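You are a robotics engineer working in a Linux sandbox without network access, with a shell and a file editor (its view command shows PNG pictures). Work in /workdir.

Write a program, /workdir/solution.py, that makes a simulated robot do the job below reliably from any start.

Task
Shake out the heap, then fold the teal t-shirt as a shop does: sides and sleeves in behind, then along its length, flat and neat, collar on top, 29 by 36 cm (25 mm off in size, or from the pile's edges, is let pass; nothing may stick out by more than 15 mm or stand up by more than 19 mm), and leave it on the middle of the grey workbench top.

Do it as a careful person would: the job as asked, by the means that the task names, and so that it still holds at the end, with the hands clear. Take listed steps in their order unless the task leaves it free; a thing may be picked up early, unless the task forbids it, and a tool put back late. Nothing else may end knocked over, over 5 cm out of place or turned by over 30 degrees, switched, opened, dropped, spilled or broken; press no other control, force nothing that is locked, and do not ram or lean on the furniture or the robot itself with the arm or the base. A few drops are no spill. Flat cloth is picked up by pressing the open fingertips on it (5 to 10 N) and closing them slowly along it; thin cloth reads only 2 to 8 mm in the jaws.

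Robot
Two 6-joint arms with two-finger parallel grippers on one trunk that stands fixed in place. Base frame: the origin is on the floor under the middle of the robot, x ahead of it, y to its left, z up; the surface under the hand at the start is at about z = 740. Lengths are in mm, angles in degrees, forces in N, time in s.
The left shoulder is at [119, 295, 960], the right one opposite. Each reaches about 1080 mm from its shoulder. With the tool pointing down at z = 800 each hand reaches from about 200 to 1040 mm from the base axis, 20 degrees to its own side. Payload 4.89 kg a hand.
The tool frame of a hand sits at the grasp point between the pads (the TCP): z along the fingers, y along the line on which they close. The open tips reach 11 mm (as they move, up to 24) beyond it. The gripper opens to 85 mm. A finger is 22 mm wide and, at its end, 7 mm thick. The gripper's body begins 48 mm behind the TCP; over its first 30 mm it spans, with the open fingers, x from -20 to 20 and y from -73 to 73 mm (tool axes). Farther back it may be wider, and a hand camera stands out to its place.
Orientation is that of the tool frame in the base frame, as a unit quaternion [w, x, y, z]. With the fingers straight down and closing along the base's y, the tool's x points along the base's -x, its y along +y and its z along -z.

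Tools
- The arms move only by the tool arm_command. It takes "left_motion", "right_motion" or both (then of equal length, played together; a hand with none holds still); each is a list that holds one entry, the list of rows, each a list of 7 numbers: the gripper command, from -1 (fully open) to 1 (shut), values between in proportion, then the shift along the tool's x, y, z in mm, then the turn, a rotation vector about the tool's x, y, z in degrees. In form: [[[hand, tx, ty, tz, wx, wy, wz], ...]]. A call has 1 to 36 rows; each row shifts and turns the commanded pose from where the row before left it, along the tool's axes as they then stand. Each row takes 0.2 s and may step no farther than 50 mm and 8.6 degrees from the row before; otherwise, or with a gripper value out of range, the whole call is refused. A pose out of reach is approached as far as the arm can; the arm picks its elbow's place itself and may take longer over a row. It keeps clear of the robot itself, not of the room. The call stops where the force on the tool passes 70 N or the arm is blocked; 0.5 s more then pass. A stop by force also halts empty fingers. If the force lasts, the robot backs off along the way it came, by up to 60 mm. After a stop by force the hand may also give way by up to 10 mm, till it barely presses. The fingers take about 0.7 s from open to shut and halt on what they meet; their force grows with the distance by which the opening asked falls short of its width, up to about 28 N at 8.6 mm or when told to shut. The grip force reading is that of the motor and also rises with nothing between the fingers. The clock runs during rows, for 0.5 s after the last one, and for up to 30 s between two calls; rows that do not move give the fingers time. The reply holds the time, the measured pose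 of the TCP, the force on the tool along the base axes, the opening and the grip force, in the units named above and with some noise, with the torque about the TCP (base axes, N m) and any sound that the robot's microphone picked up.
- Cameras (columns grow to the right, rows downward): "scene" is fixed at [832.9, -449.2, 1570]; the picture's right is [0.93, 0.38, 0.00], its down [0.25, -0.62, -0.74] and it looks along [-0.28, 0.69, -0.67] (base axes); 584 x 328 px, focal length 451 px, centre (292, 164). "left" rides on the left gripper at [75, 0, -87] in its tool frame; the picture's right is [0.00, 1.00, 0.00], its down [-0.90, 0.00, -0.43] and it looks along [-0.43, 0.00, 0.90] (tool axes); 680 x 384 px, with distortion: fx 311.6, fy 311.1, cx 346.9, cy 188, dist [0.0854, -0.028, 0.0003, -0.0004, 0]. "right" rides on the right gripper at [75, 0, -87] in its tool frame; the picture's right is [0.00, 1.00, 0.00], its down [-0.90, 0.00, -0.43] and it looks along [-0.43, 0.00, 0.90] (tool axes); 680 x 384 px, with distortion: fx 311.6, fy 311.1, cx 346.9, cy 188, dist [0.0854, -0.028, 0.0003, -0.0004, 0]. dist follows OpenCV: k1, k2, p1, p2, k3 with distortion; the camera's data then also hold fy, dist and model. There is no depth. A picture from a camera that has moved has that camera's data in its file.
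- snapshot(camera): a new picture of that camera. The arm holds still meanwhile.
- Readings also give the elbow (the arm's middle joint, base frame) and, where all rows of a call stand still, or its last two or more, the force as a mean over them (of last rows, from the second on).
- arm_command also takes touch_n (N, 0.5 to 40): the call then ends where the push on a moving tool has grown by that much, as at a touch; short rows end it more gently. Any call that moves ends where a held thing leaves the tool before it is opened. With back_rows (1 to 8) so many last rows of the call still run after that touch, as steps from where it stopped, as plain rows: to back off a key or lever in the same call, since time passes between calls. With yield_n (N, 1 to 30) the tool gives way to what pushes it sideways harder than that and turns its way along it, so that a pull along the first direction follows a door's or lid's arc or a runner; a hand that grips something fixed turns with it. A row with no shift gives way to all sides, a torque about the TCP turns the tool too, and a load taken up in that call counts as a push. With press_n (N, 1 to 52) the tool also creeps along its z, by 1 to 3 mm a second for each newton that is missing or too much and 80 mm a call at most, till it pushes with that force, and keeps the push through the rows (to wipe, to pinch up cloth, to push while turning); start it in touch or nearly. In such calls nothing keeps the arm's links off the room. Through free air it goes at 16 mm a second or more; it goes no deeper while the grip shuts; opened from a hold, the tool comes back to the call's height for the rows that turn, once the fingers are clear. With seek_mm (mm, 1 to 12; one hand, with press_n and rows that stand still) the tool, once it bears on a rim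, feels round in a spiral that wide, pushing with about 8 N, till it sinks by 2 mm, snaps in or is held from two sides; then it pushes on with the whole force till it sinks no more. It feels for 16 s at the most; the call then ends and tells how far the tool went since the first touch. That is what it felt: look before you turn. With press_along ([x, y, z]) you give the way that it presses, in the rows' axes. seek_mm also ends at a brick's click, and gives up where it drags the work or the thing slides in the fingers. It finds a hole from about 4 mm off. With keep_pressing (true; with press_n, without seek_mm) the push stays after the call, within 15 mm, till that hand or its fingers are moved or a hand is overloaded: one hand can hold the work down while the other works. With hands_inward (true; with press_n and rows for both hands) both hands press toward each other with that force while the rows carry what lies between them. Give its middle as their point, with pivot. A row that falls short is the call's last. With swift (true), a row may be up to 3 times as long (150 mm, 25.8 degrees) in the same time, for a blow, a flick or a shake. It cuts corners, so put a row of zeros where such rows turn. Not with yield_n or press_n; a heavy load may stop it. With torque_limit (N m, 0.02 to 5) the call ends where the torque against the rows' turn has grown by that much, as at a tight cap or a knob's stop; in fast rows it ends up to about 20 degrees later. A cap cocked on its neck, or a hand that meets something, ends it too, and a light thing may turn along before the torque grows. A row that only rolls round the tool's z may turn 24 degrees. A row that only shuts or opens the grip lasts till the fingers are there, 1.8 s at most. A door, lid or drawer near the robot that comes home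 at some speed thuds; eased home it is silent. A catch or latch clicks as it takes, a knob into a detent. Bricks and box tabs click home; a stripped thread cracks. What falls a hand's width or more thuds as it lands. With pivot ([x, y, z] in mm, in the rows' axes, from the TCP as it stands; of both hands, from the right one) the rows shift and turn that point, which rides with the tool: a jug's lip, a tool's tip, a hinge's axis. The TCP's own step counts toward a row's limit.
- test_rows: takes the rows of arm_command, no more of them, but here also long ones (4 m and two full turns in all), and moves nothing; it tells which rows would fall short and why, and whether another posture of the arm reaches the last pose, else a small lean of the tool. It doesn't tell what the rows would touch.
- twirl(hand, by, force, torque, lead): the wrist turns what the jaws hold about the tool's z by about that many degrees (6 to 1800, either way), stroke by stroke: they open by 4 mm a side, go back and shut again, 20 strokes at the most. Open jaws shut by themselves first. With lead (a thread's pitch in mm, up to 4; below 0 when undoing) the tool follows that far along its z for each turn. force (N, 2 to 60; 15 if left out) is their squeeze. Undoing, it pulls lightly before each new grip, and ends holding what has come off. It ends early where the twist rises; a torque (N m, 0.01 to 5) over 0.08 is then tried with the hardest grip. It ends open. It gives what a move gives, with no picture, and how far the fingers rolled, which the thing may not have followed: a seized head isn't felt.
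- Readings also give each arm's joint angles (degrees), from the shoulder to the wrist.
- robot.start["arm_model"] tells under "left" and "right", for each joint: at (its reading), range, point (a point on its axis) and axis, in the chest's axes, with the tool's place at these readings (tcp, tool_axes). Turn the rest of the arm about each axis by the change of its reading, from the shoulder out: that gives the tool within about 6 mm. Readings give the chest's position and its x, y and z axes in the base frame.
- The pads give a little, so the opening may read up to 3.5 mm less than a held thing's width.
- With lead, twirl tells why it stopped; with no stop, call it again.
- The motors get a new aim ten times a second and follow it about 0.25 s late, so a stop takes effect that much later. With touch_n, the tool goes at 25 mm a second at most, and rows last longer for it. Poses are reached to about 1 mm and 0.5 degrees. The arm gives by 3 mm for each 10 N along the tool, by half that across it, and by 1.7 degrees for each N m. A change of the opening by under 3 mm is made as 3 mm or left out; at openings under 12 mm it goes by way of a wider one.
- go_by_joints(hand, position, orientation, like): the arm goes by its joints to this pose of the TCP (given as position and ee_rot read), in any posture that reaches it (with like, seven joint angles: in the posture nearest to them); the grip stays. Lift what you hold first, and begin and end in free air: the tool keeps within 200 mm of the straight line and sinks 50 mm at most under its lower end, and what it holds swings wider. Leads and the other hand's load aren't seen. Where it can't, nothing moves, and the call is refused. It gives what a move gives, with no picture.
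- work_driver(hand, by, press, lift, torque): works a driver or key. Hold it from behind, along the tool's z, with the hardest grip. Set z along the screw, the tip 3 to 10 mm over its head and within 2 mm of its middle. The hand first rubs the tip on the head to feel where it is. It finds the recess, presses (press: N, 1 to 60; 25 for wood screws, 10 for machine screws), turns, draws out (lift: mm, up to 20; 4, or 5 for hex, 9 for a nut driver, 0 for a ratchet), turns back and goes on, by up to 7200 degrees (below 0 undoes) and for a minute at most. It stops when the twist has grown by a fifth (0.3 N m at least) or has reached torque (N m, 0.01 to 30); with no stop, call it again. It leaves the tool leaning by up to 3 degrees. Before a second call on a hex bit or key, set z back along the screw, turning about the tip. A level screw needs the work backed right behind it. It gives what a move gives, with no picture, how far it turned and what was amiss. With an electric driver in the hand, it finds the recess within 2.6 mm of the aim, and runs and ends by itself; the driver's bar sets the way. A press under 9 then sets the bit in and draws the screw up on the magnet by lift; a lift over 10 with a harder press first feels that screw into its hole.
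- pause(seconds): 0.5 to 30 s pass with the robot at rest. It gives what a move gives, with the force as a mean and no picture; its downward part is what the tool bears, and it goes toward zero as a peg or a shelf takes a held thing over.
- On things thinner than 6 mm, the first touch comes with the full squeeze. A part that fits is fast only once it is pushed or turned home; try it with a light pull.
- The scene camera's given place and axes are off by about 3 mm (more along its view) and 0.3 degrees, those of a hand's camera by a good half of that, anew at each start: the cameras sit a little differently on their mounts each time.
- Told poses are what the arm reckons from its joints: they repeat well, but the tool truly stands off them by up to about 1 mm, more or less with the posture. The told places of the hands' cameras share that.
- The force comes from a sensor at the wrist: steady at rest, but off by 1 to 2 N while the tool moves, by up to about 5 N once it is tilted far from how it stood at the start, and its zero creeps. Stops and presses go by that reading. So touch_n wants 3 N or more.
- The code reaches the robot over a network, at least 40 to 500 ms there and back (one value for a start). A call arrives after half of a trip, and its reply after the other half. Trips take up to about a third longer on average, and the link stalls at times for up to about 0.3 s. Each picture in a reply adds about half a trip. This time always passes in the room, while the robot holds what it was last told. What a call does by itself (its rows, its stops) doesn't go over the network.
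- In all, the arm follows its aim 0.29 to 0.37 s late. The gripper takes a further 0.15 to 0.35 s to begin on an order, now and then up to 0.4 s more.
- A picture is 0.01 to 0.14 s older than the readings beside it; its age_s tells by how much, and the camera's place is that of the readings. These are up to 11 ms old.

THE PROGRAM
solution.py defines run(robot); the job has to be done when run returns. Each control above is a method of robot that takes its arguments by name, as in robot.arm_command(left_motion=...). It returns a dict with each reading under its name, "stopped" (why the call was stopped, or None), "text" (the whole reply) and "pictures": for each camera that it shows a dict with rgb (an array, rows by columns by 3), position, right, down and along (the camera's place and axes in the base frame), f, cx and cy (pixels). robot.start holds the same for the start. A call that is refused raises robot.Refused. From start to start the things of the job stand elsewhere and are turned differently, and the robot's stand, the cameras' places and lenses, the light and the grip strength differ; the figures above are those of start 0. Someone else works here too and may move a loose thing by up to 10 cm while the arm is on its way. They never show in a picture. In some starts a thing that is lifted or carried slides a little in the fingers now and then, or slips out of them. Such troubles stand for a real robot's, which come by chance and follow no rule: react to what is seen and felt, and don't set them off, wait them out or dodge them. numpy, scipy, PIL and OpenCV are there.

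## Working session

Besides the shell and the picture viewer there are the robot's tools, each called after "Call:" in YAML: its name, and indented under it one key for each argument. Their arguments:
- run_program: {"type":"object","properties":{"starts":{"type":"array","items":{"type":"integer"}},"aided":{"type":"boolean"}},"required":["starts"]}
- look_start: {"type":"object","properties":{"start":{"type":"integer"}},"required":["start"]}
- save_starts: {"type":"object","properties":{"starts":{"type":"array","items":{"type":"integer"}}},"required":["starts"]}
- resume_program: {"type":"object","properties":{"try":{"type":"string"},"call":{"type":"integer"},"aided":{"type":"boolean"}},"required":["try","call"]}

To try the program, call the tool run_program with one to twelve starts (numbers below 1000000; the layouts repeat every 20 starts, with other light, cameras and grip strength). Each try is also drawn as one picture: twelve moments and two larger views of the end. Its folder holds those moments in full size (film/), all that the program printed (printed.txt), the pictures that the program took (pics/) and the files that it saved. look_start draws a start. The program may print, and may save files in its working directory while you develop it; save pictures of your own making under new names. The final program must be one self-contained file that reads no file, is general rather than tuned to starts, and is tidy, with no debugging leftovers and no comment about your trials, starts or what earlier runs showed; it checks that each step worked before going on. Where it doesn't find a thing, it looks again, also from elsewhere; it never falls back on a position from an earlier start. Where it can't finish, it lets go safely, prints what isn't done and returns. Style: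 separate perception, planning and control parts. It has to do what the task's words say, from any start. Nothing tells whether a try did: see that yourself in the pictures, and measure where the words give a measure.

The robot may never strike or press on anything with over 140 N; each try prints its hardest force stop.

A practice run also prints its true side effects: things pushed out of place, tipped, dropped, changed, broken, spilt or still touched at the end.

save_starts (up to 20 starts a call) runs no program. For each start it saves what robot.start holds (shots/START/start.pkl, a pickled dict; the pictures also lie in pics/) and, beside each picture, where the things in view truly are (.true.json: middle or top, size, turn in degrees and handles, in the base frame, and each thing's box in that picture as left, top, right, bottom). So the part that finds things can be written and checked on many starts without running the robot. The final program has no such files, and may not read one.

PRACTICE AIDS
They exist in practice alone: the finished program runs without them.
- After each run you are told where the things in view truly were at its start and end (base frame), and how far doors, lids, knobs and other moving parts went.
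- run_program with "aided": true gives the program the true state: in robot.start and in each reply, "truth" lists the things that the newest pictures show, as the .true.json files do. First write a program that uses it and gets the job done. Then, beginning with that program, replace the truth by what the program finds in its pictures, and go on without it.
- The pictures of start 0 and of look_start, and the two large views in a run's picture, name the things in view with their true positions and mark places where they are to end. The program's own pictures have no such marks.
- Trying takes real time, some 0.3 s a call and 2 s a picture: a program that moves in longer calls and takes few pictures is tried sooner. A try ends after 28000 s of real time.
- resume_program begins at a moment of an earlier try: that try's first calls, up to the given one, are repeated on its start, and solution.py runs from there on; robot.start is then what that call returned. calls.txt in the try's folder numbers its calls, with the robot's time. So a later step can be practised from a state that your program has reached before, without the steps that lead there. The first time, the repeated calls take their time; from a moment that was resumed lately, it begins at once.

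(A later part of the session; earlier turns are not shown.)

```bash
cd /workdir; sed -n 1,420p solution.py
```

```text
"""Shake out a heaped t-shirt, fold it as a shop does and leave it on the middle of the bench top.

Perception merges the cameras' pictures into a plan view and fits the shirt's outline to it. Planning picks the spots
to pinch and poses that the arms can reach. Control makes the moves and checks grip and arrival. The job looks after
each step and goes back as far as needed where the look does not bear the step out. Lengths in mm, angles in degrees.
"""

from collections import namedtuple
from itertools import islice, product

import cv2
import numpy as np
from scipy import ndimage, spatial
from scipy.spatial.transform import Rotation
from scipy.stats import theilslopes

HANDS = ("left", "right")
OPEN, WIDE_PINCH, NARROW_PINCH, SHUT = 85.0, 65.0, 45.0, 0.0
CAMERA_AT = np.array([75.0, 0.0, -87.0])
CAMERA_PITCH = 25.5


# =============================================================================
# Geometry and kinematics
# =============================================================================
# A pose is [x, y, z, lean_x, lean_y, yaw]: the TCP, the horizontal way in which
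# the fingers lean from straight down (its length is the angle) and the turn
# about the vertical. At yaw 0 the jaws close along y, camera towards the robot.

def vec(*values):
    return np.array(values, float)


def norm(v):
    return float(np.linalg.norm(v))


def unit(v):
    return np.asarray(v, float) / max(norm(v), 1e-9)


def heading(degrees):
    return vec(np.cos(np.radians(degrees)), np.sin(np.radians(degrees)))


def bearing(v):
    return float(np.degrees(np.arctan2(v[1], v[0])))


def wrap(angle, period=360.0):
    return (angle + period / 2) % period - period / 2


def left_of(v):
    return vec(-v[1], v[0])


def cross(a, b):
    return vec(a[1] * b[2] - a[2] * b[1], a[2] * b[0] - a[0] * b[2], a[0] * b[1] - a[1] * b[0])


def turn(rotvec_degrees):
    return cv2.Rodrigues(np.radians(np.asarray(rotvec_degrees, float)))[0]


def tool_axes(pose):
    return turn([pose[4], -pose[3], 0]) @ turn([0, 0, pose[5]]) @ np.diag([-1.0, 1.0, -1.0])


def lean_and_yaw(axes):
    z = axes[:, 2]
    lean = unit(z[:2]) * np.degrees(np.arccos(np.clip(-z[2], -1, 1)))
    upright = turn([lean[1], -lean[0], 0]).T @ axes
    return lean, bearing(-upright[:2, 0])


def tip_depth(opening):
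    """How far the fingertips reach beyond the TCP at this opening."""
    return float(np.sqrt(57.15 ** 2 - (opening / 2 - 5.4) ** 2) - 32.9)


class Arm:
    """The kinematics of one arm, from the robot's own model of it."""

    def __init__(self, hand, model, chest):
        self.side = 1.0 if hand == "left" else -1.0
        self.at = np.array(model["at"], float)
        self.points = np.array(model["point"], float) + chest
        self.axes = np.array(model["axis"], float)
        self.tcp = np.array(model["tcp"], float) + chest
        self.base = self.points[0]
        p, across = self.points, self.axes[1]
        self.upper, self.fore = norm(cross(p[3] - p[1], across)), norm(cross(p[4] - p[3], across))
        self.span = self.upper + self.fore
        self.offset = abs((p[5] - p[0]) @ across)
        self.wrist = abs((p[6] - p[5]) @ self.axes[5])
        self.tool = norm(self.tcp - p[5] - self.axes[5] * ((p[6] - p[5]) @ self.axes[5]))

    def azimuth(self, point):
        """The bearing of the arm's plane when its wrist stands over this point."""
        d = np.asarray(point[:2]) - self.base[:2]
        return bearing(d) + self.side * np.degrees(np.arcsin(min(1.0, self.offset / norm(d))))

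    def links(self, pose):
        """The two wrist centres and the roll joint's angle at this pose."""
        axes = tool_axes(pose)
        outer = pose[:3] - self.tool * axes[:, 2]
        azimuth = self.azimuth(outer)
        across = vec(*heading(azimuth + 90), 0)
        forward = unit(cross(axes[:, 2], across))
        inner = outer - self.wrist * forward + self.side * self.offset * across
        roll = np.degrees(np.arctan2(axes[:, 0] @ cross(axes[:, 2], forward), -axes[:, 0] @ forward))
        return inner, outer, roll + 360 * round((pose[5] - azimuth - roll) / 360), abs(axes[:, 2] @ across)

    def reaches(self, pose, spare=12.0):
        inner, outer, roll, skew = self.links(pose)
        return (215 < norm(inner - self.base) < self.span - spare and abs(roll) < 171 and skew < 0.93
                and norm((outer - self.base)[:2]) > 290)

    def chain(self, pose):
        """Points along the arm at this pose: shoulder, elbow (both sides), wrists, knuckle, TCP, camera."""
        inner, outer = self.links(pose)[:2]
        axes, across = tool_axes(pose), vec(*heading(self.azimuth(outer) + 90), 0)
        far = min(norm(inner - self.base), self.span - 1)
        ahead = unit(inner - self.base)
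        along = (far ** 2 + self.upper ** 2 - self.fore ** 2) / (2 * far)
        elbow = self.base + ahead * along + cross(ahead, across) * np.sqrt(max(self.upper ** 2 - along ** 2, 0))
        aside = -self.side * self.offset * across
        return np.array([self.base + aside, elbow + aside, elbow, inner, inner + aside, outer,
                         pose[:3] - 70 * axes[:, 2], pose[:3] + axes @ CAMERA_AT])

    def skeleton(self, angles):
        """Points along the arm, from its base to the TCP, at these joint angles."""
        points, axes = np.vstack([self.points, self.tcp]), self.axes.copy()
        for i, change in enumerate(np.array(angles) - self.at):
            rotation = turn(axes[i] * change)
            points[i + 1:] = (points[i + 1:] - points[i]) @ rotation.T + points[i]
            axes[i + 1:] = axes[i + 1:] @ rotation.T
        across = axes[1]
        elbow = points[3] + across * ((points[1] - points[3]) @ across)
        knuckle = points[5] + axes[5] * ((points[6] - points[5]) @ axes[5])
        return np.array([points[0], points[1], elbow, points[3], points[4], points[5], knuckle, points[7]])


# =============================================================================
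# Perception: pictures and the plan view made from them
# =============================================================================

CELL = 2.5
MAP_X, MAP_Y = np.arange(1450, 50, -CELL), np.arange(1150, -750, -CELL)
GRID = np.stack(np.meshgrid(MAP_X, MAP_Y, indexing="ij"), -1)


def to_cell(points):
    """Base (x, y) to the plan view's (column, row)."""
    return (vec(MAP_X[0], MAP_Y[0]) - np.asarray(points)[..., :2])[..., ::-1] / CELL


def to_base(cells):
    return vec(MAP_X[0], MAP_Y[0]) - np.asarray(cells, float)[..., ::-1] * CELL


def sample(image, points):
    cells = to_cell(np.reshape(points, (-1, 2)))
    values = ndimage.map_coordinates(np.asarray(image, np.float32), cells.T[::-1], order=1)
    return values.reshape(np.shape(points)[:-1])


def disc(radius):
    size = 2 * int(round(radius / CELL)) + 1
    return cv2.getStructuringElement(cv2.MORPH_ELLIPSE, (size, size))


def morph(mask, operation, radius):
    return cv2.morphologyEx(mask.astype(np.uint8), operation, disc(radius)) > 0


def largest_blob(mask):
    count, labels, stats, _ = cv2.connectedComponentsWithStats(mask.astype(np.uint8))
    return labels == 1 + np.argmax(stats[1:, cv2.CC_STAT_AREA]) if count > 1 else mask > 0


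class View:
    """One picture with its camera, and which of its pixels the robot hides."""

    def __init__(self, picture, balls, gains=(1.0, 1.0, 1.0)):
        self.rgb = np.asarray(picture["rgb"], np.float32) * np.float32(gains)
        self.eye = np.array(picture["position"], float)
        self.axes = np.array([picture["right"], picture["down"], picture["along"]], float)
        self.focal = vec(picture["f"], picture.get("fy", picture["f"]))
        self.centre = vec(picture["cx"], picture["cy"])
        self.dist = np.array(picture.get("dist", np.zeros(5)), float)
        self.on_hand = "dist" in picture
        self.free = self._free_pixels(balls)

    def project(self, points):
        d = (np.asarray(points, np.float32) - self.eye.astype(np.float32)) @ self.axes.T.astype(np.float32)
        x, y = d[..., 0] / np.maximum(d[..., 2], 1), d[..., 1] / np.maximum(d[..., 2], 1)
        k1, k2, p1, p2, k3 = self.dist.tolist()
        r2 = np.minimum(x * x + y * y, 2.0)
        gain = 1 + r2 * (k1 + r2 * (k2 + r2 * k3))
        u = x * gain + 2 * p1 * x * y + p2 * (r2 + 2 * x * x)
        v = y * gain + 2 * p2 * x * y + p1 * (r2 + 2 * y * y)
        pixels = np.stack([u, v], -1) * self.focal + self.centre
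        return np.where(((d[..., 2] > 1) & (r2 < 2.0))[..., None], pixels, -99).astype(np.float32)

    def rays(self, pixels):
        flat = ((np.asarray(pixels, float) - self.centre) / self.focal).reshape(-1, 1, 2)
        flat = cv2.undistortPoints(flat, np.eye(3), self.dist)[:, 0]
        rays = np.column_stack([flat, np.ones(len(flat))]) @ self.axes
        return rays / np.linalg.norm(rays, axis=1, keepdims=True)

    def _free_pixels(self, balls):
        height, width = self.rgb.shape[:2]
        pixels = np.stack(np.meshgrid(np.arange(1.5, width, 4), np.arange(1.5, height, 4)), -1)
        towards = balls[:, :3] - self.eye
        distance = np.linalg.norm(towards, axis=1)
        apart = distance > balls[:, 3] + 15
        cosine = self.rays(pixels) @ (towards / distance[:, None])[apart].T
        hidden = (cosine > np.sqrt(1 - (balls[apart, 3] / distance[apart]) ** 2)).any(1)
        free = (~hidden).reshape(pixels.shape[:2]).astype(np.float32)
        return cv2.resize(free, (width, height)) > 0.9

    def grey_gains(self, centre, height):
        """The colour gains that make the bench top round this place look grey."""
        spots = GRID[::4, ::4][np.linalg.norm(GRID[::4, ::4] - centre, axis=-1) < 400]
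        pixels = np.round(self.project(np.column_stack([spots, np.full(len(spots), height)]))).astype(int)
        pixels = pixels[((pixels >= 0) & (pixels < self.free.shape[::-1])).all(1)]
        pixels = pixels[self.free[pixels[:, 1], pixels[:, 0]]]
        colours = self.rgb[pixels[:, 1], pixels[:, 0]] + 1 if len(pixels) > 100 else self.rgb[self.free] + 1
        return np.median(colours[:, 1:2] / colours, axis=0)

    def tealness(self):
        """Per pixel: about 0 on anything grey, about 1 on the shirt."""
        smooth = cv2.GaussianBlur(self.rgb, (0, 0), 0.7) + 4
        cool = np.minimum(smooth[..., 1], smooth[..., 2] + 10)
        tint = 1 - smooth[..., 0] / cool
        teal = tint[self.free & (cool > 50) & (tint > 0.28)]
        return tint / (np.median(teal) if len(teal) > 300 else 0.42)

    def plan(self, height):
        """Where each cell of the plan view at this height lies in the picture, and its weight."""
        points = np.dstack([GRID, np.full(GRID.shape[:2], height)]).astype(np.float32)
        pixels = self.project(points)
        border = cv2.distanceTransform(np.pad(self.free[1:-1, 1:-1], 1).astype(np.uint8), cv2.DIST_L2, 3)
        fade = cv2.remap(np.minimum(border / 12, 1), pixels, None, cv2.INTER_LINEAR)
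        distance = np.linalg.norm(points - self.eye.astype(np.float32), axis=-1)
        sharpness = (self.focal[0] / distance) ** 2 * ((self.eye[2] - height) / distance) ** 3
        return pixels, (fade * sharpness * (1.0 if self.on_hand else 0.1)).astype(np.float32)


def robot_balls(arms, readings):
    """Spheres (x, y, z, radius) that together cover both arms and grippers."""
    balls = []
    for hand, arm in arms.items():
        chain = arm.skeleton(readings[hand + "_joint angles"])
        for a, b, radius in zip(chain[:-2], chain[1:-1], (85, 75, 80, 62, 65, 65)):
            balls += [[*(a + (b - a) * t), radius] for t in np.linspace(0, 1, int(norm(b - a) / 40) + 2)]
        w, x, y, z = readings[hand + "_ee_rot"]
        axes, jaw = Rotation.from_quat([x, y, z, w]).as_matrix(), readings[hand + "_width"] / 2
        tip = tip_depth(2 * jaw)
        parts = [(0, 0, -190, 50), (0, 0, -150, 50), (0, 0, -110, 48), (75, 0, -95, 38), (40, 0, -120, 30)]
        for side in (-1, 1):
            parts += [(x, side * (jaw + 4), tip - back, 7.5) for x in (-7, 7) for back in (4, 12, 20, 28, 36)]
            parts += [(0, side * (jaw + out), tip - back, radius) for out, back, radius in
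                      ((8, 22, 11), (12, 36, 14), (14, 50, 19), (28, 52, 17), (0, 60, 22), (30, 70, 22))]
        balls += [[*(readings[hand + "_position"] + axes @ part[:3]), part[3]] for part in np.array(parts)]
    return np.array(balls)


class PlanView:
    """Several views merged into one map of the bench top, seen from straight above."""

    def __init__(self, views, height):
        self.views, self.height = views, height
        self.layers = [view.plan(height) for view in views]
        self.weight = sum(weight for _, weight in self.layers)
        self.seen = self.weight > 1e-4
        self.teal = self.merge([np.clip(view.tealness(), -0.3, 1.3) for view in views])

    def merge(self, images):
        """The weighted mean of these images, one for each view."""
        total, weights = 0, 1e-9
        for image, (pixels, weight) in zip(images, self.layers):
            flat = cv2.remap(np.asarray(image, np.float32), pixels, None, cv2.INTER_LINEAR)
            total, weights = total + flat.T * weight.T, weights + weight.T
        return (total / weights).T

    def sharpest(self, measure):
        """A measure of the colours, for each cell from the hand's picture that shows it best; 0 where none does."""
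        maps, weights = [np.zeros(self.seen.shape)], [np.full(self.seen.shape, 1e-3)]
        for view, (pixels, weight) in zip(self.views, self.layers):
            if view.on_hand:
                colours = cv2.remap(cv2.GaussianBlur(view.rgb, (0, 0), 0.7), pixels, None, cv2.INTER_LINEAR)
                maps.append(measure(colours, weight > 0))
                weights.append(weight * morph(weight > 0, cv2.MORPH_ERODE, 10))
        return np.choose(np.argmax(weights, 0), maps)

    def cloth(self):
        mask = morph(self.teal > 0.5, cv2.MORPH_OPEN, 3)
        return ndimage.binary_fill_holes(largest_blob(morph(mask, cv2.MORPH_CLOSE, 3)))


# =============================================================================
# Perception: the bench and what else stands on it
# =============================================================================

class Bench:
    """The bench top: its edges in the base frame, its height, and the part that is free."""

    def __init__(self, near, far, right, left, top):
        self.near, self.far, self.right, self.left, self.top = near, far, right, left, top
        self.middle = vec(near + far, right + left) / 2
        self.things = np.zeros((0, 2))

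    def area(self, margin=0.0):
        return ((GRID[..., 0] > self.near + margin) & (GRID[..., 0] < self.far - margin)
                & (GRID[..., 1] > self.right + margin) & (GRID[..., 1] < self.left - margin))

    def free_from(self):
        """The y at which the free part of the top begins."""
        return self.things[:, 1].max(initial=self.middle[1] - 330)

    def note_things(self, things):
        """Take these outline points for the things on the bench, if they now stand farther in than was known."""
        if things[:, 1].max(initial=-np.inf) > self.free_from() + 30:
            self.things = things

    def is_free(self, point):
        return self.near < point[0] < self.far and self.free_from() < point[1] < self.left


def colour_steps(plan, axis):
    """How sharply the colour changes along one axis of the plan view; nan where nothing is seen."""
    total, weights = 0, 0
    for view, (pixels, weight) in zip(plan.views, plan.layers):
        flat = cv2.GaussianBlur(cv2.remap(np.log(view.rgb + 8), pixels, None, cv2.INTER_LINEAR), (0, 0), 1.2)
        change = np.roll(flat, 3, axis) - np.roll(flat, -3, axis)
        shade = change.mean(-1, keepdims=True)
        usable = morph(weight > 1e-4, cv2.MORPH_ERODE, 15) * (1.0 if view.on_hand else 0.3)
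        total = total + usable * (0.5 * np.abs(shade[..., 0]) + 2 * np.linalg.norm(change - shade, axis=-1))
        weights = weights + usable
    return np.where(weights > 0, total / np.maximum(weights, 1e-6), np.nan)


def find_bench(plan, inside):
    """The bench round this point of it, by the first long straight edge to each side; None if one is unseen."""
    def edge(steps, places, across, band, start, way):
        lines = steps[:, (across > band[0]) & (across < band[1])]
        enough = np.isfinite(lines).sum(1) > 40
        strength = np.zeros(len(places))
        strength[enough] = np.nanpercentile(lines[enough], 35, axis=1)
        order = np.argsort(way * places)
        order = order[way * (places[order] - start) > 200]
        hits = np.flatnonzero(strength[order] > 0.13)
        if not len(hits):
            return None
        close = order[hits[0]:hits[0] + 8]
        return float(np.average(places[close], weights=np.maximum(strength[close] - strength[close].max() / 2, 0)))

    along_x, along_y = colour_steps(plan, 0), colour_steps(plan, 1).T
    band = (inside[1] - 250, inside[1] + 500)
    near, far = (edge(along_x, MAP_X, MAP_Y, band, inside[0], way) for way in (-1, 1))
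    if near is None or far is None:
        return None
    right, left = (edge(along_y, MAP_Y, MAP_X, (near + 20, far - 20), inside[1], way) for way in (-1, 1))
    return None if right is None or left is None else Bench(near, far, right, left, plan.height)


def find_things(views, bench):
    """Outline points of whatever else stands on the bench, to the right of the shirt."""
    plan = PlanView([view for view in views if view.on_hand], bench.top + 35)
    steps = np.fmax(colour_steps(plan, 0), colour_steps(plan, 1))
    shirt = morph(plan.teal > 0.25, cv2.MORPH_DILATE, 40)
    edges = (np.nan_to_num(steps) > 0.11) & bench.area(45) & ~shirt & (GRID[..., 1] < bench.middle[1] - 100)
    count, labels, stats, _ = cv2.connectedComponentsWithStats(edges.astype(np.uint8))
    long = [i for i in range(1, count) if max(stats[i, 2:4]) * CELL > 110]
    return GRID[np.isin(labels, long)][::5]


# =============================================================================
# Perception: the ends of the cloth
# =============================================================================

def tip_towards(mask, direction, inset=24.0):
    """A place to pinch just inside the cloth's farthest point that way, and the bearing into the cloth there."""
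    points = GRID[morph(mask, cv2.MORPH_OPEN, 5)]
    reach = points @ direction
    tip = points[reach > reach.max() - 3]
    tip = tip[np.argmin(np.linalg.norm(tip - tip.mean(0), axis=1))]
    inwards = unit(points[np.linalg.norm(points - tip, axis=1) < 60].mean(0) - tip)
    return tip + inwards * inset, bearing(inwards)


def lowest_height(view, line):
    """The height of the lowest cloth that hangs on the vertical line through this point; None if none shows."""
    mask = largest_blob(morph((view.tealness() > 0.55) & view.free, cv2.MORPH_OPEN, 5))
    rows, columns = np.nonzero(mask[::2, ::2])
    if len(rows) < 40:
        return None
    rays = view.rays(np.column_stack([columns, rows]) * 2.0)
    across = line - view.eye[:2]
    return float(np.min(view.eye[2] + rays[:, 2] * (across @ across) / np.maximum(rays[:, :2] @ across, 1e-6)))


# =============================================================================
# Perception: the shirt's outline
# =============================================================================
# The shirt's own frame has u across it from the middle and v up from the hem.

HALF_WIDTH, LENGTH, SHIRT_AREA = 240.0, 680.0, 350000.0
HEM_CORNER, ARMPIT, CUFF_LOW, CUFF_TIP = vec(HALF_WIDTH, 0), vec(HALF_WIDTH, 401), vec(287, 388), vec(369, 516)
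NECK_SIDE, COLLAR_TIP, NAPE = vec(90, 668), vec(77, LENGTH), vec(0, 656)
SEAMS = {"hem": (vec(0, 0), HEM_CORNER), "side": (HEM_CORNER, ARMPIT), "cuff": (ARMPIT, CUFF_LOW, CUFF_TIP),
         "shoulder": (CUFF_TIP, vec(202, 618), NECK_SIDE), "neck": (NECK_SIDE, COLLAR_TIP, vec(45, 661), NAPE)}
HALF_OUTLINE = np.vstack([corner for corners in SEAMS.values() for corner in corners]).astype(np.float32)


def shoulder_height(u):
    line = np.array(SEAMS["shoulder"][::-1])
```

```bash
cd /workdir; sed -n 420,900p solution.py
```

```text
    line = np.array(SEAMS["shoulder"][::-1])
    return float(np.interp(abs(u), line[:, 0], line[:, 1]))


class Pattern:
    """Points along the flat shirt's outline between two heights, with their outward normals, part and side."""

    def __init__(self, low, high, step=8.0):
        rows = [((a + (b - a) * t) * (side, 1), -left_of(unit(b - a)) * (side, 1), (name, side))
                for name, corners in SEAMS.items() for a, b in zip(corners[:-1], corners[1:])
                for t in np.arange(0.5, max(1, round(norm(b - a) / step))) / max(1, round(norm(b - a) / step))
                for side in (-1, 1)]
        points, normals, self.parts = zip(*[row for row in rows if low <= row[0][1] <= high])
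        self.points, self.normals, self.low, self.high = np.array(points), np.array(normals), low, high
        self.tree = spatial.cKDTree(np.hstack([self.points, 22 * self.normals]))


WHOLE, TOP, BOTTOM = Pattern(-np.inf, np.inf), Pattern(360, np.inf), Pattern(-np.inf, 220)


class Outline:
    """Evenly spaced points along a blob's edge, with their outward normals."""

    def __init__(self, mask, step=8.0):
        contour = max(cv2.findContours(mask.astype(np.uint8), cv2.RETR_EXTERNAL, cv2.CHAIN_APPROX_NONE)[0], key=len)
        points = ndimage.gaussian_filter1d(to_base(contour[:, 0]), 1.5, axis=0, mode="wrap")
        run = np.concatenate([[0], np.cumsum(np.linalg.norm(np.diff(points, axis=0), axis=1))])
        points = np.column_stack([np.interp(np.arange(0, run[-1], step), run, points[:, k]) for k in (0, 1)])
        tangents = np.roll(points, -1, 0) - np.roll(points, 1, 0)
        normals = tangents[:, ::-1] * (1, -1) / np.maximum(np.linalg.norm(tangents, axis=1, keepdims=True), 1e-6)
        self.normals = normals * np.sign(np.sum(normals * (points - points.mean(0))))
        self.points = points + self.normals * CELL / 2

    def keep(self, chosen):
        self.points, self.normals = self.points[chosen], self.normals[chosen]


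class Placement:
    """A pattern laid over the plan view: the middle of its hem, and the bearing from there to the collar."""

    def __init__(self, origin, angle, pattern=WHOLE):
        self.origin, self.angle, self.pattern = np.array(origin, float), angle, pattern
        self.up = heading(angle)
        self.axes = np.array([-left_of(self.up), self.up])

    def at(self, u, v):
        return self.origin + vec(u, v) @ self.axes

    def own(self, points):
        return (np.asarray(points) - self.origin) @ self.axes.T

    def misfit(self, outline):
        """For each outline point: how far it is off the pattern, how far outwards, and the pattern's normal there."""
        own = self.own(outline.points)
        distance, index = self.pattern.tree.query(np.hstack([own, 22 * outline.normals @ self.axes.T]))
        normals = self.pattern.normals[index]
        return distance, np.sum((own - self.pattern.points[index]) * normals, 1), normals @ self.axes

    def refined(self, outline, widths=(25, 18, 12, 9, 9)):
        placement = self
        for width in widths:
            distance, off, normal = placement.misfit(outline)
            weight = np.exp(-(distance / width) ** 2 / 4)
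            pivot = np.average(outline.points, axis=0, weights=weight + 1e-9)
            lever = outline.points - pivot
            slopes = np.column_stack([normal, (lever[:, 0] * normal[:, 1] - lever[:, 1] * normal[:, 0]) / 300])
            slopes = slopes * weight[:, None]
            step = np.linalg.solve(slopes.T @ slopes + 0.3 * np.eye(3), slopes.T @ (off * weight))
            shift = step[:2] + left_of(placement.origin - pivot) * step[2] / 300
            placement = Placement(placement.origin + shift, placement.angle + np.degrees(step[2] / 300), self.pattern)
        return placement

    def score(self, outline):
        """The length of outline that lies on the pattern, less what sticks out of it."""
        depth = np.array([cv2.pointPolygonTest(HALF_OUTLINE, (abs(u) + 1e-3, v), True)
                          for u, v in self.own(outline.points).tolist() if self.pattern.low < v < self.pattern.high])
        on = np.exp(-(self.misfit(outline)[0] / 11) ** 2 / 2)
        return 8.0 * float(on.sum() - np.clip(-depth / 40 - 0.4, 0, 1.5).sum())

    def matched(self, outline, within=14.0):
        """The share of each part and side of the pattern that the outline follows."""
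        tree = spatial.cKDTree(np.hstack([self.own(outline.points), 12 * outline.normals @ self.axes.T]))
        near = tree.query(np.hstack([self.pattern.points, 12 * self.pattern.normals]))[0] < within
        return {part: float(np.mean(near[[p == part for p in self.pattern.parts]])) for part in set(self.pattern.parts)}

    def end(self, outline, pattern, shifts):
        """The best placement of one end of the shirt alone; pleats may have drawn it in from this one."""
        tries = [Placement(self.origin + shift * self.up, self.angle, pattern).refined(outline) for shift in shifts]
        return max(tries, key=lambda placement: placement.score(outline))


def place_pattern(outline):
    """The ways in which the flat shirt can lie under this outline, as (score, placement), best first."""
    guesses, size, step, middle = [], 240, 10.0, outline.points.mean(0)
    for angle in range(0, 360, 5):
        axes = Placement((0, 0), angle).axes
        i, j = np.nonzero(outline.normals @ (WHOLE.normals @ axes).T > 0.96)
        cells = np.clip((outline.points[i] - WHOLE.points[j] @ axes - middle) / step + size / 2, 0, size - 1)
        votes = np.zeros((size, size), np.float32)
        np.add.at(votes, tuple(cells.astype(int).T), 1)
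        votes = cv2.GaussianBlur(votes, (0, 0), 1.0)
        for _ in range(2):
            peak = np.unravel_index(np.argmax(votes), votes.shape)
            guesses.append((float(votes[peak]), (vec(*peak) + 0.5 - size / 2) * step + middle, angle))
            cv2.circle(votes, (int(peak[1]), int(peak[0])), 6, 0, -1)
    placements = [Placement(origin, angle).refined(outline)
                  for _, origin, angle in sorted(guesses, key=lambda guess: -guess[0])[:36]]
    return sorted(((placement.score(outline), placement) for placement in placements), key=lambda entry: -entry[0])


def find_print(plan, mask):
    """The cells in which the white chest print shows."""
    inner = morph(mask, cv2.MORPH_ERODE, 12)

    def white(colours, seen):
        red, green = colours[..., 0], colours[..., 1]
        usual = np.median(red[inner & seen]) if (inner & seen).any() else np.inf
        return (red > 1.6 * usual) & (red > 0.77 * green)

    return GRID[inner & (plan.sharpest(white) > 0)]


def find_creases(plan, mask):
    """The cells in which a pleat throws a narrow shadow on the cloth."""
    depth = plan.sharpest(lambda colours, _: cv2.morphologyEx(np.log(colours[..., 1] + 5), cv2.MORPH_BLACKHAT, disc(10)))
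    printed = morph((plan.teal < 0.6) & morph(mask, cv2.MORPH_ERODE, 20), cv2.MORPH_DILATE, 12)
    return GRID[(depth > 0.15) & morph(mask, cv2.MORPH_ERODE, 10) & ~printed]


class Layout:
    """How the shirt lies on the bench, as one look shows it."""

    def __init__(self, plan, bench):
        self.bench = bench
        self.mask = plan.cloth() & bench.area()
        self.share = self.mask.sum() * CELL ** 2 / SHIRT_AREA
        self.found, self.known, self.score = self.share > 0.03, False, 0.0
        if not self.found:
            return
        self.outline = Outline(self.mask)
        self.outline.keep((sample(bench.area(8), self.outline.points) > 0.5)
                          & (sample(plan.seen, self.outline.points + 8 * self.outline.normals) > 0.9))
        self.print, self.creases = find_print(plan, self.mask), find_creases(plan, self.mask)
        self.print_area = len(self.print) * CELL ** 2
        self.face_up, self.print_is_clear = self.print_area > 300, self.print_area > 4500
        found = sorted(((score + self._print_agrees(placement), placement)
                        for score, placement in place_pattern(self.outline)), key=lambda entry: -entry[0])
        self.score, self.whole = found[0]
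        self.rival = max([0] + [score for score, other in found if abs(wrap(other.angle - self.whole.angle)) > 30])
        self.known = self.score > 560 and self.score - self.rival > 180
        self.top = self.whole.end(self.outline, TOP, range(0, -121, -30))
        self.bottom = self.whole.end(self.outline, BOTTOM, range(0, 121, 30))
        self.matched = {**self.top.matched(self.outline), **self.bottom.matched(self.outline)}

    def _print_agrees(self, placement):
        if not self.face_up:
            return 0.0
        u, v = placement.own(self.print).T
        return 300.0 * float(np.mean((np.abs(u) < 120) & (v > 370) & (v < 560)))

    def edge_along(self, start, direction, reach=45.0):
        """How far from the start the cloth ends that way, if it does so within reach."""
        steps = np.arange(-reach, reach, 1.0)
        inside = sample(self.mask, start + steps[:, None] * direction) > 0.5
        return float(steps[inside].max()) + 0.5 if inside[0] and not inside[-1] else None

    def side_edge(self, side, about, heights=range(30, 620, 45)):
        """The cloth's edge on one side, near this distance from the middle, as rows of (v, distance)."""
        offs = [(v, self.edge_along(self.whole.at(side * about, v), side * self.whole.axes[0], 60)) for v in heights]
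        return np.array([(v, about + off) for v, off in offs if off is not None]).reshape(-1, 2)

    def side_is_flat(self, side):
        """Whether the body lies flat and square on this side, from the hem to the shoulder."""
        pleated = norm(self.top.at(side * 150, 330) - self.bottom.at(side * 150, 330)) > 35
        return bool(not pleated and self.matched["side", side] > 0.6 and self.matched["hem", side] > 0.7
                    and self.matched["shoulder", side] > 0.35)


class Oblong:
    """The folded shirt measured as an oblong whose length runs near a given bearing."""

    def __init__(self, mask, angle):
        u, v = np.arange(-330, 331, 2.0), np.arange(-480, 481, 2.0)
        grid = np.stack(np.meshgrid(u, v), -1)
        self.place = Placement(GRID[mask].mean(0), angle)
        for _ in range(3):
            inside = sample(mask, self.place.origin + grid @ self.place.axes) > 0.5
            rows = np.flatnonzero(inside.sum(1) > 0.6 * inside.sum(1).max())[8:-8]
            low = u[inside[rows].argmax(1)] - 1
            high = u[len(u) - 1 - inside[rows, ::-1].argmax(1)] + 1
            slope, middle = theilslopes((low + high)[::4] / 2, v[rows][::4])[:2]
            measured, self.place = self.place, Placement(self.place.at(middle, 0),
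                                                         self.place.angle - np.degrees(np.arctan(slope)))
        self.place, self.heights, self.sides = measured, v[rows], np.array([low, high])
        columns = np.flatnonzero(np.abs(u) < 110)
        self.bottom = float(np.median(v[inside[:, columns].argmax(0)])) - 1
        self.top = float(np.percentile(v[len(v) - 1 - inside[::-1, columns].argmax(0)], 93)) + 1
        self.width, self.length = float(np.median(high - low)), self.top - self.bottom
        self.span = float(np.percentile(high, 95) - np.percentile(low, 5))
        own = self.place.own(GRID[mask])
        self.sticks_out = float(max(np.abs(own[:, 0]).max() - self.width / 2, self.bottom - own[:, 1].min(),
                                    own[:, 1].max() - self.top))
        self.middle = self.place.at(0, (self.top + self.bottom) / 2)

    def side_at(self, side, v):
        return float(np.median(self.sides[int(side > 0), np.abs(self.heights - v) < 40]))


# =============================================================================
# Planning: poses that the arms can reach
# =============================================================================

class Mishap(Exception):
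    """A step cannot be done, or did not do what it should."""


def raised(pose, height):
    return pose + vec(0, 0, height, 0, 0, 0)


def all_raised(poses, height):
    return {hand: raised(pose, height) for hand, pose in poses.items()}


def with_jaws(poses, opening):
    return {hand: np.append(pose, opening) for hand, pose in poses.items()}


def air_pose(arm, point, yaw, lean=(0.0, 0.0), most=110):
    """A pose at this point that leans as asked, or outwards or inwards from that as the reach demands."""
    outwards = unit(np.asarray(point[:2]) - arm.base[:2])
    for extra in [*range(0, most + 1, 4), *range(-4, -61, -4)]:
        pose = vec(*point, *(outwards * extra + lean), yaw)
        if arm.reaches(pose, 16):
            return pose
    return None


def air_poses(arms, points, yaws, least=0.0):
    """Poses for the hands at these points, all drawn towards the robot by the same step until they are in reach."""
    shift = vec(0, 0, 0)
    for _ in range(80):
        poses = {hand: air_pose(arms[hand], point + shift, yaws[hand], least * unit((point - arms[hand].base)[:2]))
                 for hand, point in points.items()}
        stuck = [hand for hand, pose in poses.items() if pose is None]
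        if not stuck:
            return poses
        arm = arms[stuck[0]]
        home = arm.base + vec(450, -arm.side * 100, 200) - points[stuck[0]] - shift
        shift += 10 * unit(home * (1, 1 if len(points) == 1 else 0.2, 1))
    raise Mishap("no pose within reach")


def arm_balls(arm, pose):
    chain, share = arm.chain(pose), np.linspace(0, 1, 8)[:, None]
    return np.vstack([np.column_stack([a + (b - a) * share, np.full(8, radius)])
                      for a, b, radius in zip(chain[:-1], chain[1:], (105, 105, 52, 45, 45, 48, 35))])


def gap_between(left, right):
    return float(np.min(spatial.distance.cdist(left[:, :3], right[:, :3]) - left[:, 3:] - right[:, 3]))


def clearance(arms, poses):
    """The smallest gap between the two arms at these poses."""
    return gap_between(*(arm_balls(arms[hand], poses[hand]) for hand in HANDS))


def route(arms, start, goal):
    """Waypoints from these poses to those on which the arms keep apart: together, in turn, or by a wider place."""
    def least_gap(stops):
        legs = zip([start, *stops], stops)
        return min(clearance(arms, {hand: a[hand] + (b[hand] - a[hand]) * t for hand in HANDS})
                   for a, b in legs for t in np.linspace(0.1, 0.9, 9))

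    def ways(a, b):
        return [[b], [{**a, "right": b["right"]}, b], [{**a, "left": b["left"]}, b]]

    options = ways(start, goal)
    apart = vec(*unit(goal["left"][:2] - goal["right"][:2]) + vec(0, 0.5), 0) * 45
    wide = {hand: air_pose(arms[hand], pose[:3] + apart * arms[hand].side + vec(0, 0, 30), pose[5], pose[3:5])
            for hand, pose in goal.items()}
    if all(pose is not None for pose in wide.values()):
        options += [stops + [goal] for stops in ways(start, wide)]
    aside = air_pose(arms["right"], start["right"][:3] + vec(-30, -260, 70), start["right"][5])
    if aside is not None:
        options.append([{**start, "right": aside}, {**goal, "right": aside}, goal])
    enough = min(40.0, clearance(arms, start), clearance(arms, goal))
    return max(options, key=lambda stops: min(least_gap(stops), enough))


TILTS = sorted((abs(roll) + 3 * abs(twist) + twist ** 2 / 5, roll, twist) for twist in (0, 6, -6, 12, -12, 20, -20, 32, -32)
               for roll in (0, 8, -8, 16, -16, 24, -24, 33, -33, 44, -44, 58, -58))


def holding_poses(arms, start, points, toe, most_lean):
    """Ways to bring the shut fingertips from these poses to these points, toed in by an angle, as (cost, tilts, poses),
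    cheapest first. For reach and room the hands roll about the line between them, which does not twist the cloth."""
    along = vec(*unit((points["left"] - points["right"])[:2]), 0)

    def choices(hand):
        for cost, roll, twist in TILTS:
            tilt = turn(along * roll) @ turn(vec(*left_of(along), 0) * (twist + toe * arms[hand].side))
            lean, yaw = lean_and_yaw(tilt @ tool_axes(start[hand]))
            pose = tip_pose(points[hand], lean, start[hand][5] + wrap(yaw - start[hand][5]), SHUT)
            if norm(lean) < most_lean and arms[hand].reaches(pose, 16):
                yield cost, (roll, twist), pose, arm_balls(arms[hand], pose)

    return sorted(((left[0] + right[0] + 6 * max(0.0, 32 - gap_between(left[3], right[3])),
                    vec(*left[1], *right[1]), {"left": left[2], "right": right[2]})
                   for left, right in product(*(islice(choices(hand), 28) for hand in HANDS))), key=lambda way: way[0])


def smoothest(ways):
    """The cheapest and smoothest run of poses through these ways for each step; None if a step has none."""
    if not all(ways):
        return None
    best = [(0.0, np.zeros(4), [])]
    for step in ways:
        best = [min(((total + cost + norm(tilts - last) ** 2 / 30, tilts, path + [poses]) for total, last, path in best),
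                    key=lambda entry: entry[0]) for cost, tilts, poses in step[:40]]
    return min(best, key=lambda entry: entry[0])[2]


def camera_pose(arm, eye, target, yaw):
    """A pose from which the hand's camera looks at the target, from the eye or as near as the arm gets."""
    eye = np.array(eye, float)
    for _ in range(60):
        along = unit(target - eye)
        for twist in (0, -15, 15, -30):
            top = vec(*-heading(yaw + twist), 0)
            top = unit(top - along * (top @ along))
            axes = np.column_stack([top, np.cross(along, top), along]) @ turn([0, CAMERA_PITCH, 0])
            lean, spin = lean_and_yaw(axes)
            pose = vec(*(eye - axes @ CAMERA_AT), *lean, yaw + wrap(spin - yaw))
            if arm.reaches(pose):
                return pose
        eye += 15 * unit(arm.base + vec(400, -arm.side * 150, 300) - eye)
    raise Mishap("no view within reach")


def tip_pose(point, lean, yaw, opening):
    """The pose that puts the lowest part of the fingertips at this point."""
    pose = vec(*point, *lean, yaw)
    axes = tool_axes(pose)
    pose[:3] -= axes[:, 2] * tip_depth(opening)
    pose[2] += 11 * abs(axes[2, 0])
    return pose


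def pinch_choices(arm, point, closing, style):
    """Yields (cost, pose) with both fingertips on the point: upright and closing along this bearing come first."""
    options = [(abs(skew) + abs(lean) + abs(yaw - style.yaw) / 10, lean, yaw)
               for skew in range(-style.skew, style.skew + 1, 15) for lean in (-45, -36, -28, -20, -10, 0, 10, 20, 28, 35)
               for yaw in wrap(closing - 90 + skew, 180) + vec(-180, 0, 180) if abs(yaw - arm.azimuth(point)) < 190]
    for cost, lean, yaw in sorted(options) if norm(point[:2] - arm.base[:2]) < 1060 else []:
        pose = tip_pose(point, heading(yaw) * lean, yaw, style.opening)
        if arm.reaches(pose) and arm.reaches(raised(pose, 70)):
            yield cost, pose


# =============================================================================
# Planning: where to take hold of the shirt
# =============================================================================

PILE_WIDTH, PILE_LENGTH = 290.0, 360.0
STRIP_WIDTH = 270.0                     # the strip spreads a little under the fold along its length
FOLD_BULGE = 5.0                        # a fold's edge comes to lie this far outside the line that was pinched
FOLD_U = STRIP_WIDTH / 2 - FOLD_BULGE
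OUTER_U = 168.0                         # a side folded on this line leaves half of the print in view
TOP_HALF, HANG_HEIGHT, LAY_STROKE = 352.0, 355.0, 378.0
GRIP_U, TOE_IN = 92.0, 18.0             # how the hands hold the strip's middle, so that its sides stay in
CORNER_U = 130.0                        # where the fingertips stroke the corners of the last fold
SWINGS = (0, 90)                        # turns that the strip may be given while it hangs

Spot = namedtuple("Spot", "point closing")
Hold = namedtuple("Hold", "spots near_side on_line")
Step = namedtuple("Step", "shift swing height stretch toe speed")   # of two held spots, from where they were taken
Style = namedtuple("Style", "opening yaw skew grip")    # of a pinch: its best yaw, the most skew, the least grip
AT_TIP, AT_EDGE = Style(NARROW_PINCH, 70, 90, 16), Style(NARROW_PINCH, 70, 45, 16)
THROUGH_ALL = Style(WIDE_PINCH, 0, 60, 10)


def tip_spot(mask, direction):
    point, inwards = tip_towards(mask, unit(direction))
    return Spot(point, inwards + 90)


def end_spot(layout, place, u, v, way, within=22.0):
    """A spot just inside the shirt's top edge (way 1) or hem (way -1), if the edge is where it should be."""
    off = layout.edge_along(place.at(u, v), way * place.up, within)
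    return None if off is None else Spot(place.at(u, v + way * (off - 20)), place.angle + 90)


def top_spots(layout, side, to_fold):
    """Spots at the collar end of one side, as (cost, spot, on the fold line)."""
    place, matched, spots = layout.top, layout.matched, []
    sure = matched["shoulder", side] + matched["neck", side] + 0.5 * matched["cuff", side]
    costs = (0.0, 1.5, 1.5) if to_fold else (1.5, 0.0, 2.0)
    for cost, u in zip(costs, (FOLD_U, OUTER_U, NECK_SIDE[0] + 5)):
        spot = end_spot(layout, place, side * u, shoulder_height(u), 1)
        if spot and sure > 0.6:
            spots.append((cost + max(0.0, 2 - sure), spot, u == FOLD_U))
    tip = tip_spot(layout.mask, side * layout.whole.axes[0] + 0.8 * layout.whole.up)
    u, v = layout.whole.own(tip.point)
    if v > 400 and side * u > 60:
        spots.append((5 - matched["cuff", side], tip, False))
    return spots


def hem_spots(layout, side, to_fold):
    """Spots at the hem of one side, as (cost, spot, on the fold line)."""
    place, matched, spots = layout.bottom, layout.matched, []
    spot = end_spot(layout, place, side * (FOLD_U if to_fold else OUTER_U), 0, -1)
    if spot and matched["hem", side] > 0.6 and matched["side", side] > 0.5:
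        spots.append((2 - matched["hem", side] - matched["side", side], spot, to_fold))
    tip = tip_spot(layout.mask, 0.7 * side * layout.whole.axes[0] - layout.whole.up)
    u, v = layout.whole.own(tip.point)
    if v < 220 and side * u > 0:
        spots.append((1.2 + norm(vec(side * u, v) - HEM_CORNER) / 150, tip, False))
    return spots


def pinch_poses(arms, bench, spots, style):
    """The best poses for pinching these spots at once; None if the hands cannot get there."""
    for count in (1, 45):
        choices = []
        for hand, spot in spots.items():
            found = pinch_choices(arms[hand], vec(*spot.point, bench.top), spot.closing, style)
            choices.append([(cost, pose, [arm_balls(arms[hand], raised(pose, height)) for height in (0, 70)])
                            for cost, pose in islice(found, count)])
            if not choices[-1]:
                return None
        for pair in sorted(product(*choices), key=lambda pair: sum(choice[0] for choice in pair)):
            if len(pair) < 2 or all(gap_between(*balls) > 18 for balls in zip(pair[0][2], pair[1][2])):
                return {hand: choice[1] for hand, choice in zip(spots, pair)}
    return None


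def worth_trying(spots, failed):
    """Whether these spots have failed fewer than two times."""
    return sum(all(norm(spot.point - old[hand].point) < 25 for hand, spot in spots.items())
               for old in failed if old.keys() == spots.keys()) < 2


def first_fold_place(bench, near_side, beyond):
    """Where the right hand lays down the first fold, if that is the strip's near side or its far one and the shirt
    reaches this far beyond the hand."""
    return vec(max(bench.near + 75, 475) if near_side else max(bench.near + 275, 600) + FOLD_U,
               max(bench.free_from() + beyond + 14, 10))


def choose_side_hold(layout, arms, failed):
    """The best hold along a side, one hand at the shoulder and one at the hem; None if none is in reach. The far side
    is not folded first where that would leave the strip's middle too far away for the right hand."""
    middle = first_fold_place(layout.bench, False, 20) + vec(-FOLD_U - GRIP_U, LENGTH - TOP_HALF - 20)
    roomy = arms["right"].reaches(tip_pose((*middle, layout.bench.top + 70), (20, 0), 0, WIDE_PINCH))
    options = []
    for side, hands in product((1, -1), (HANDS, HANDS[::-1])):
        near_side = (side < 0) == (hands == HANDS)
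        to_fold = layout.face_up and (near_side or roomy)
        detour = 0.0 if near_side or roomy else 1.0
        for (top_cost, top, top_on), (hem_cost, hem, hem_on) in product(top_spots(layout, side, to_fold),
                                                                        hem_spots(layout, side, to_fold)):
            spots = dict(sorted(zip(hands, (top, hem))))
            swing = abs(wrap(bearing(spots["left"].point - spots["right"].point) - 90))
            poses = swing < 115 and worth_trying(spots, failed) and pinch_poses(arms, layout.bench, spots, AT_EDGE)
            if poses:
                lean = max(norm(pose[3:5]) for pose in poses.values())
                options.append((top_cost + hem_cost + detour + lean / 40 + swing / 120,
                                Hold(spots, near_side, top_on and hem_on)))
    return min(options, key=lambda option: option[0])[1] if options else None


def overhangs(layout, hold):
    """How far the shirt will reach beyond the right hand, and down from the line between the hands."""
    right, left = (layout.whole.own(hold.spots[hand].point) for hand in ("right", "left"))
    along, points = unit(right - left), WHOLE.points - right
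    return min(110.0, float(np.max(points @ along))), float(np.abs(points @ left_of(along)).max())
```

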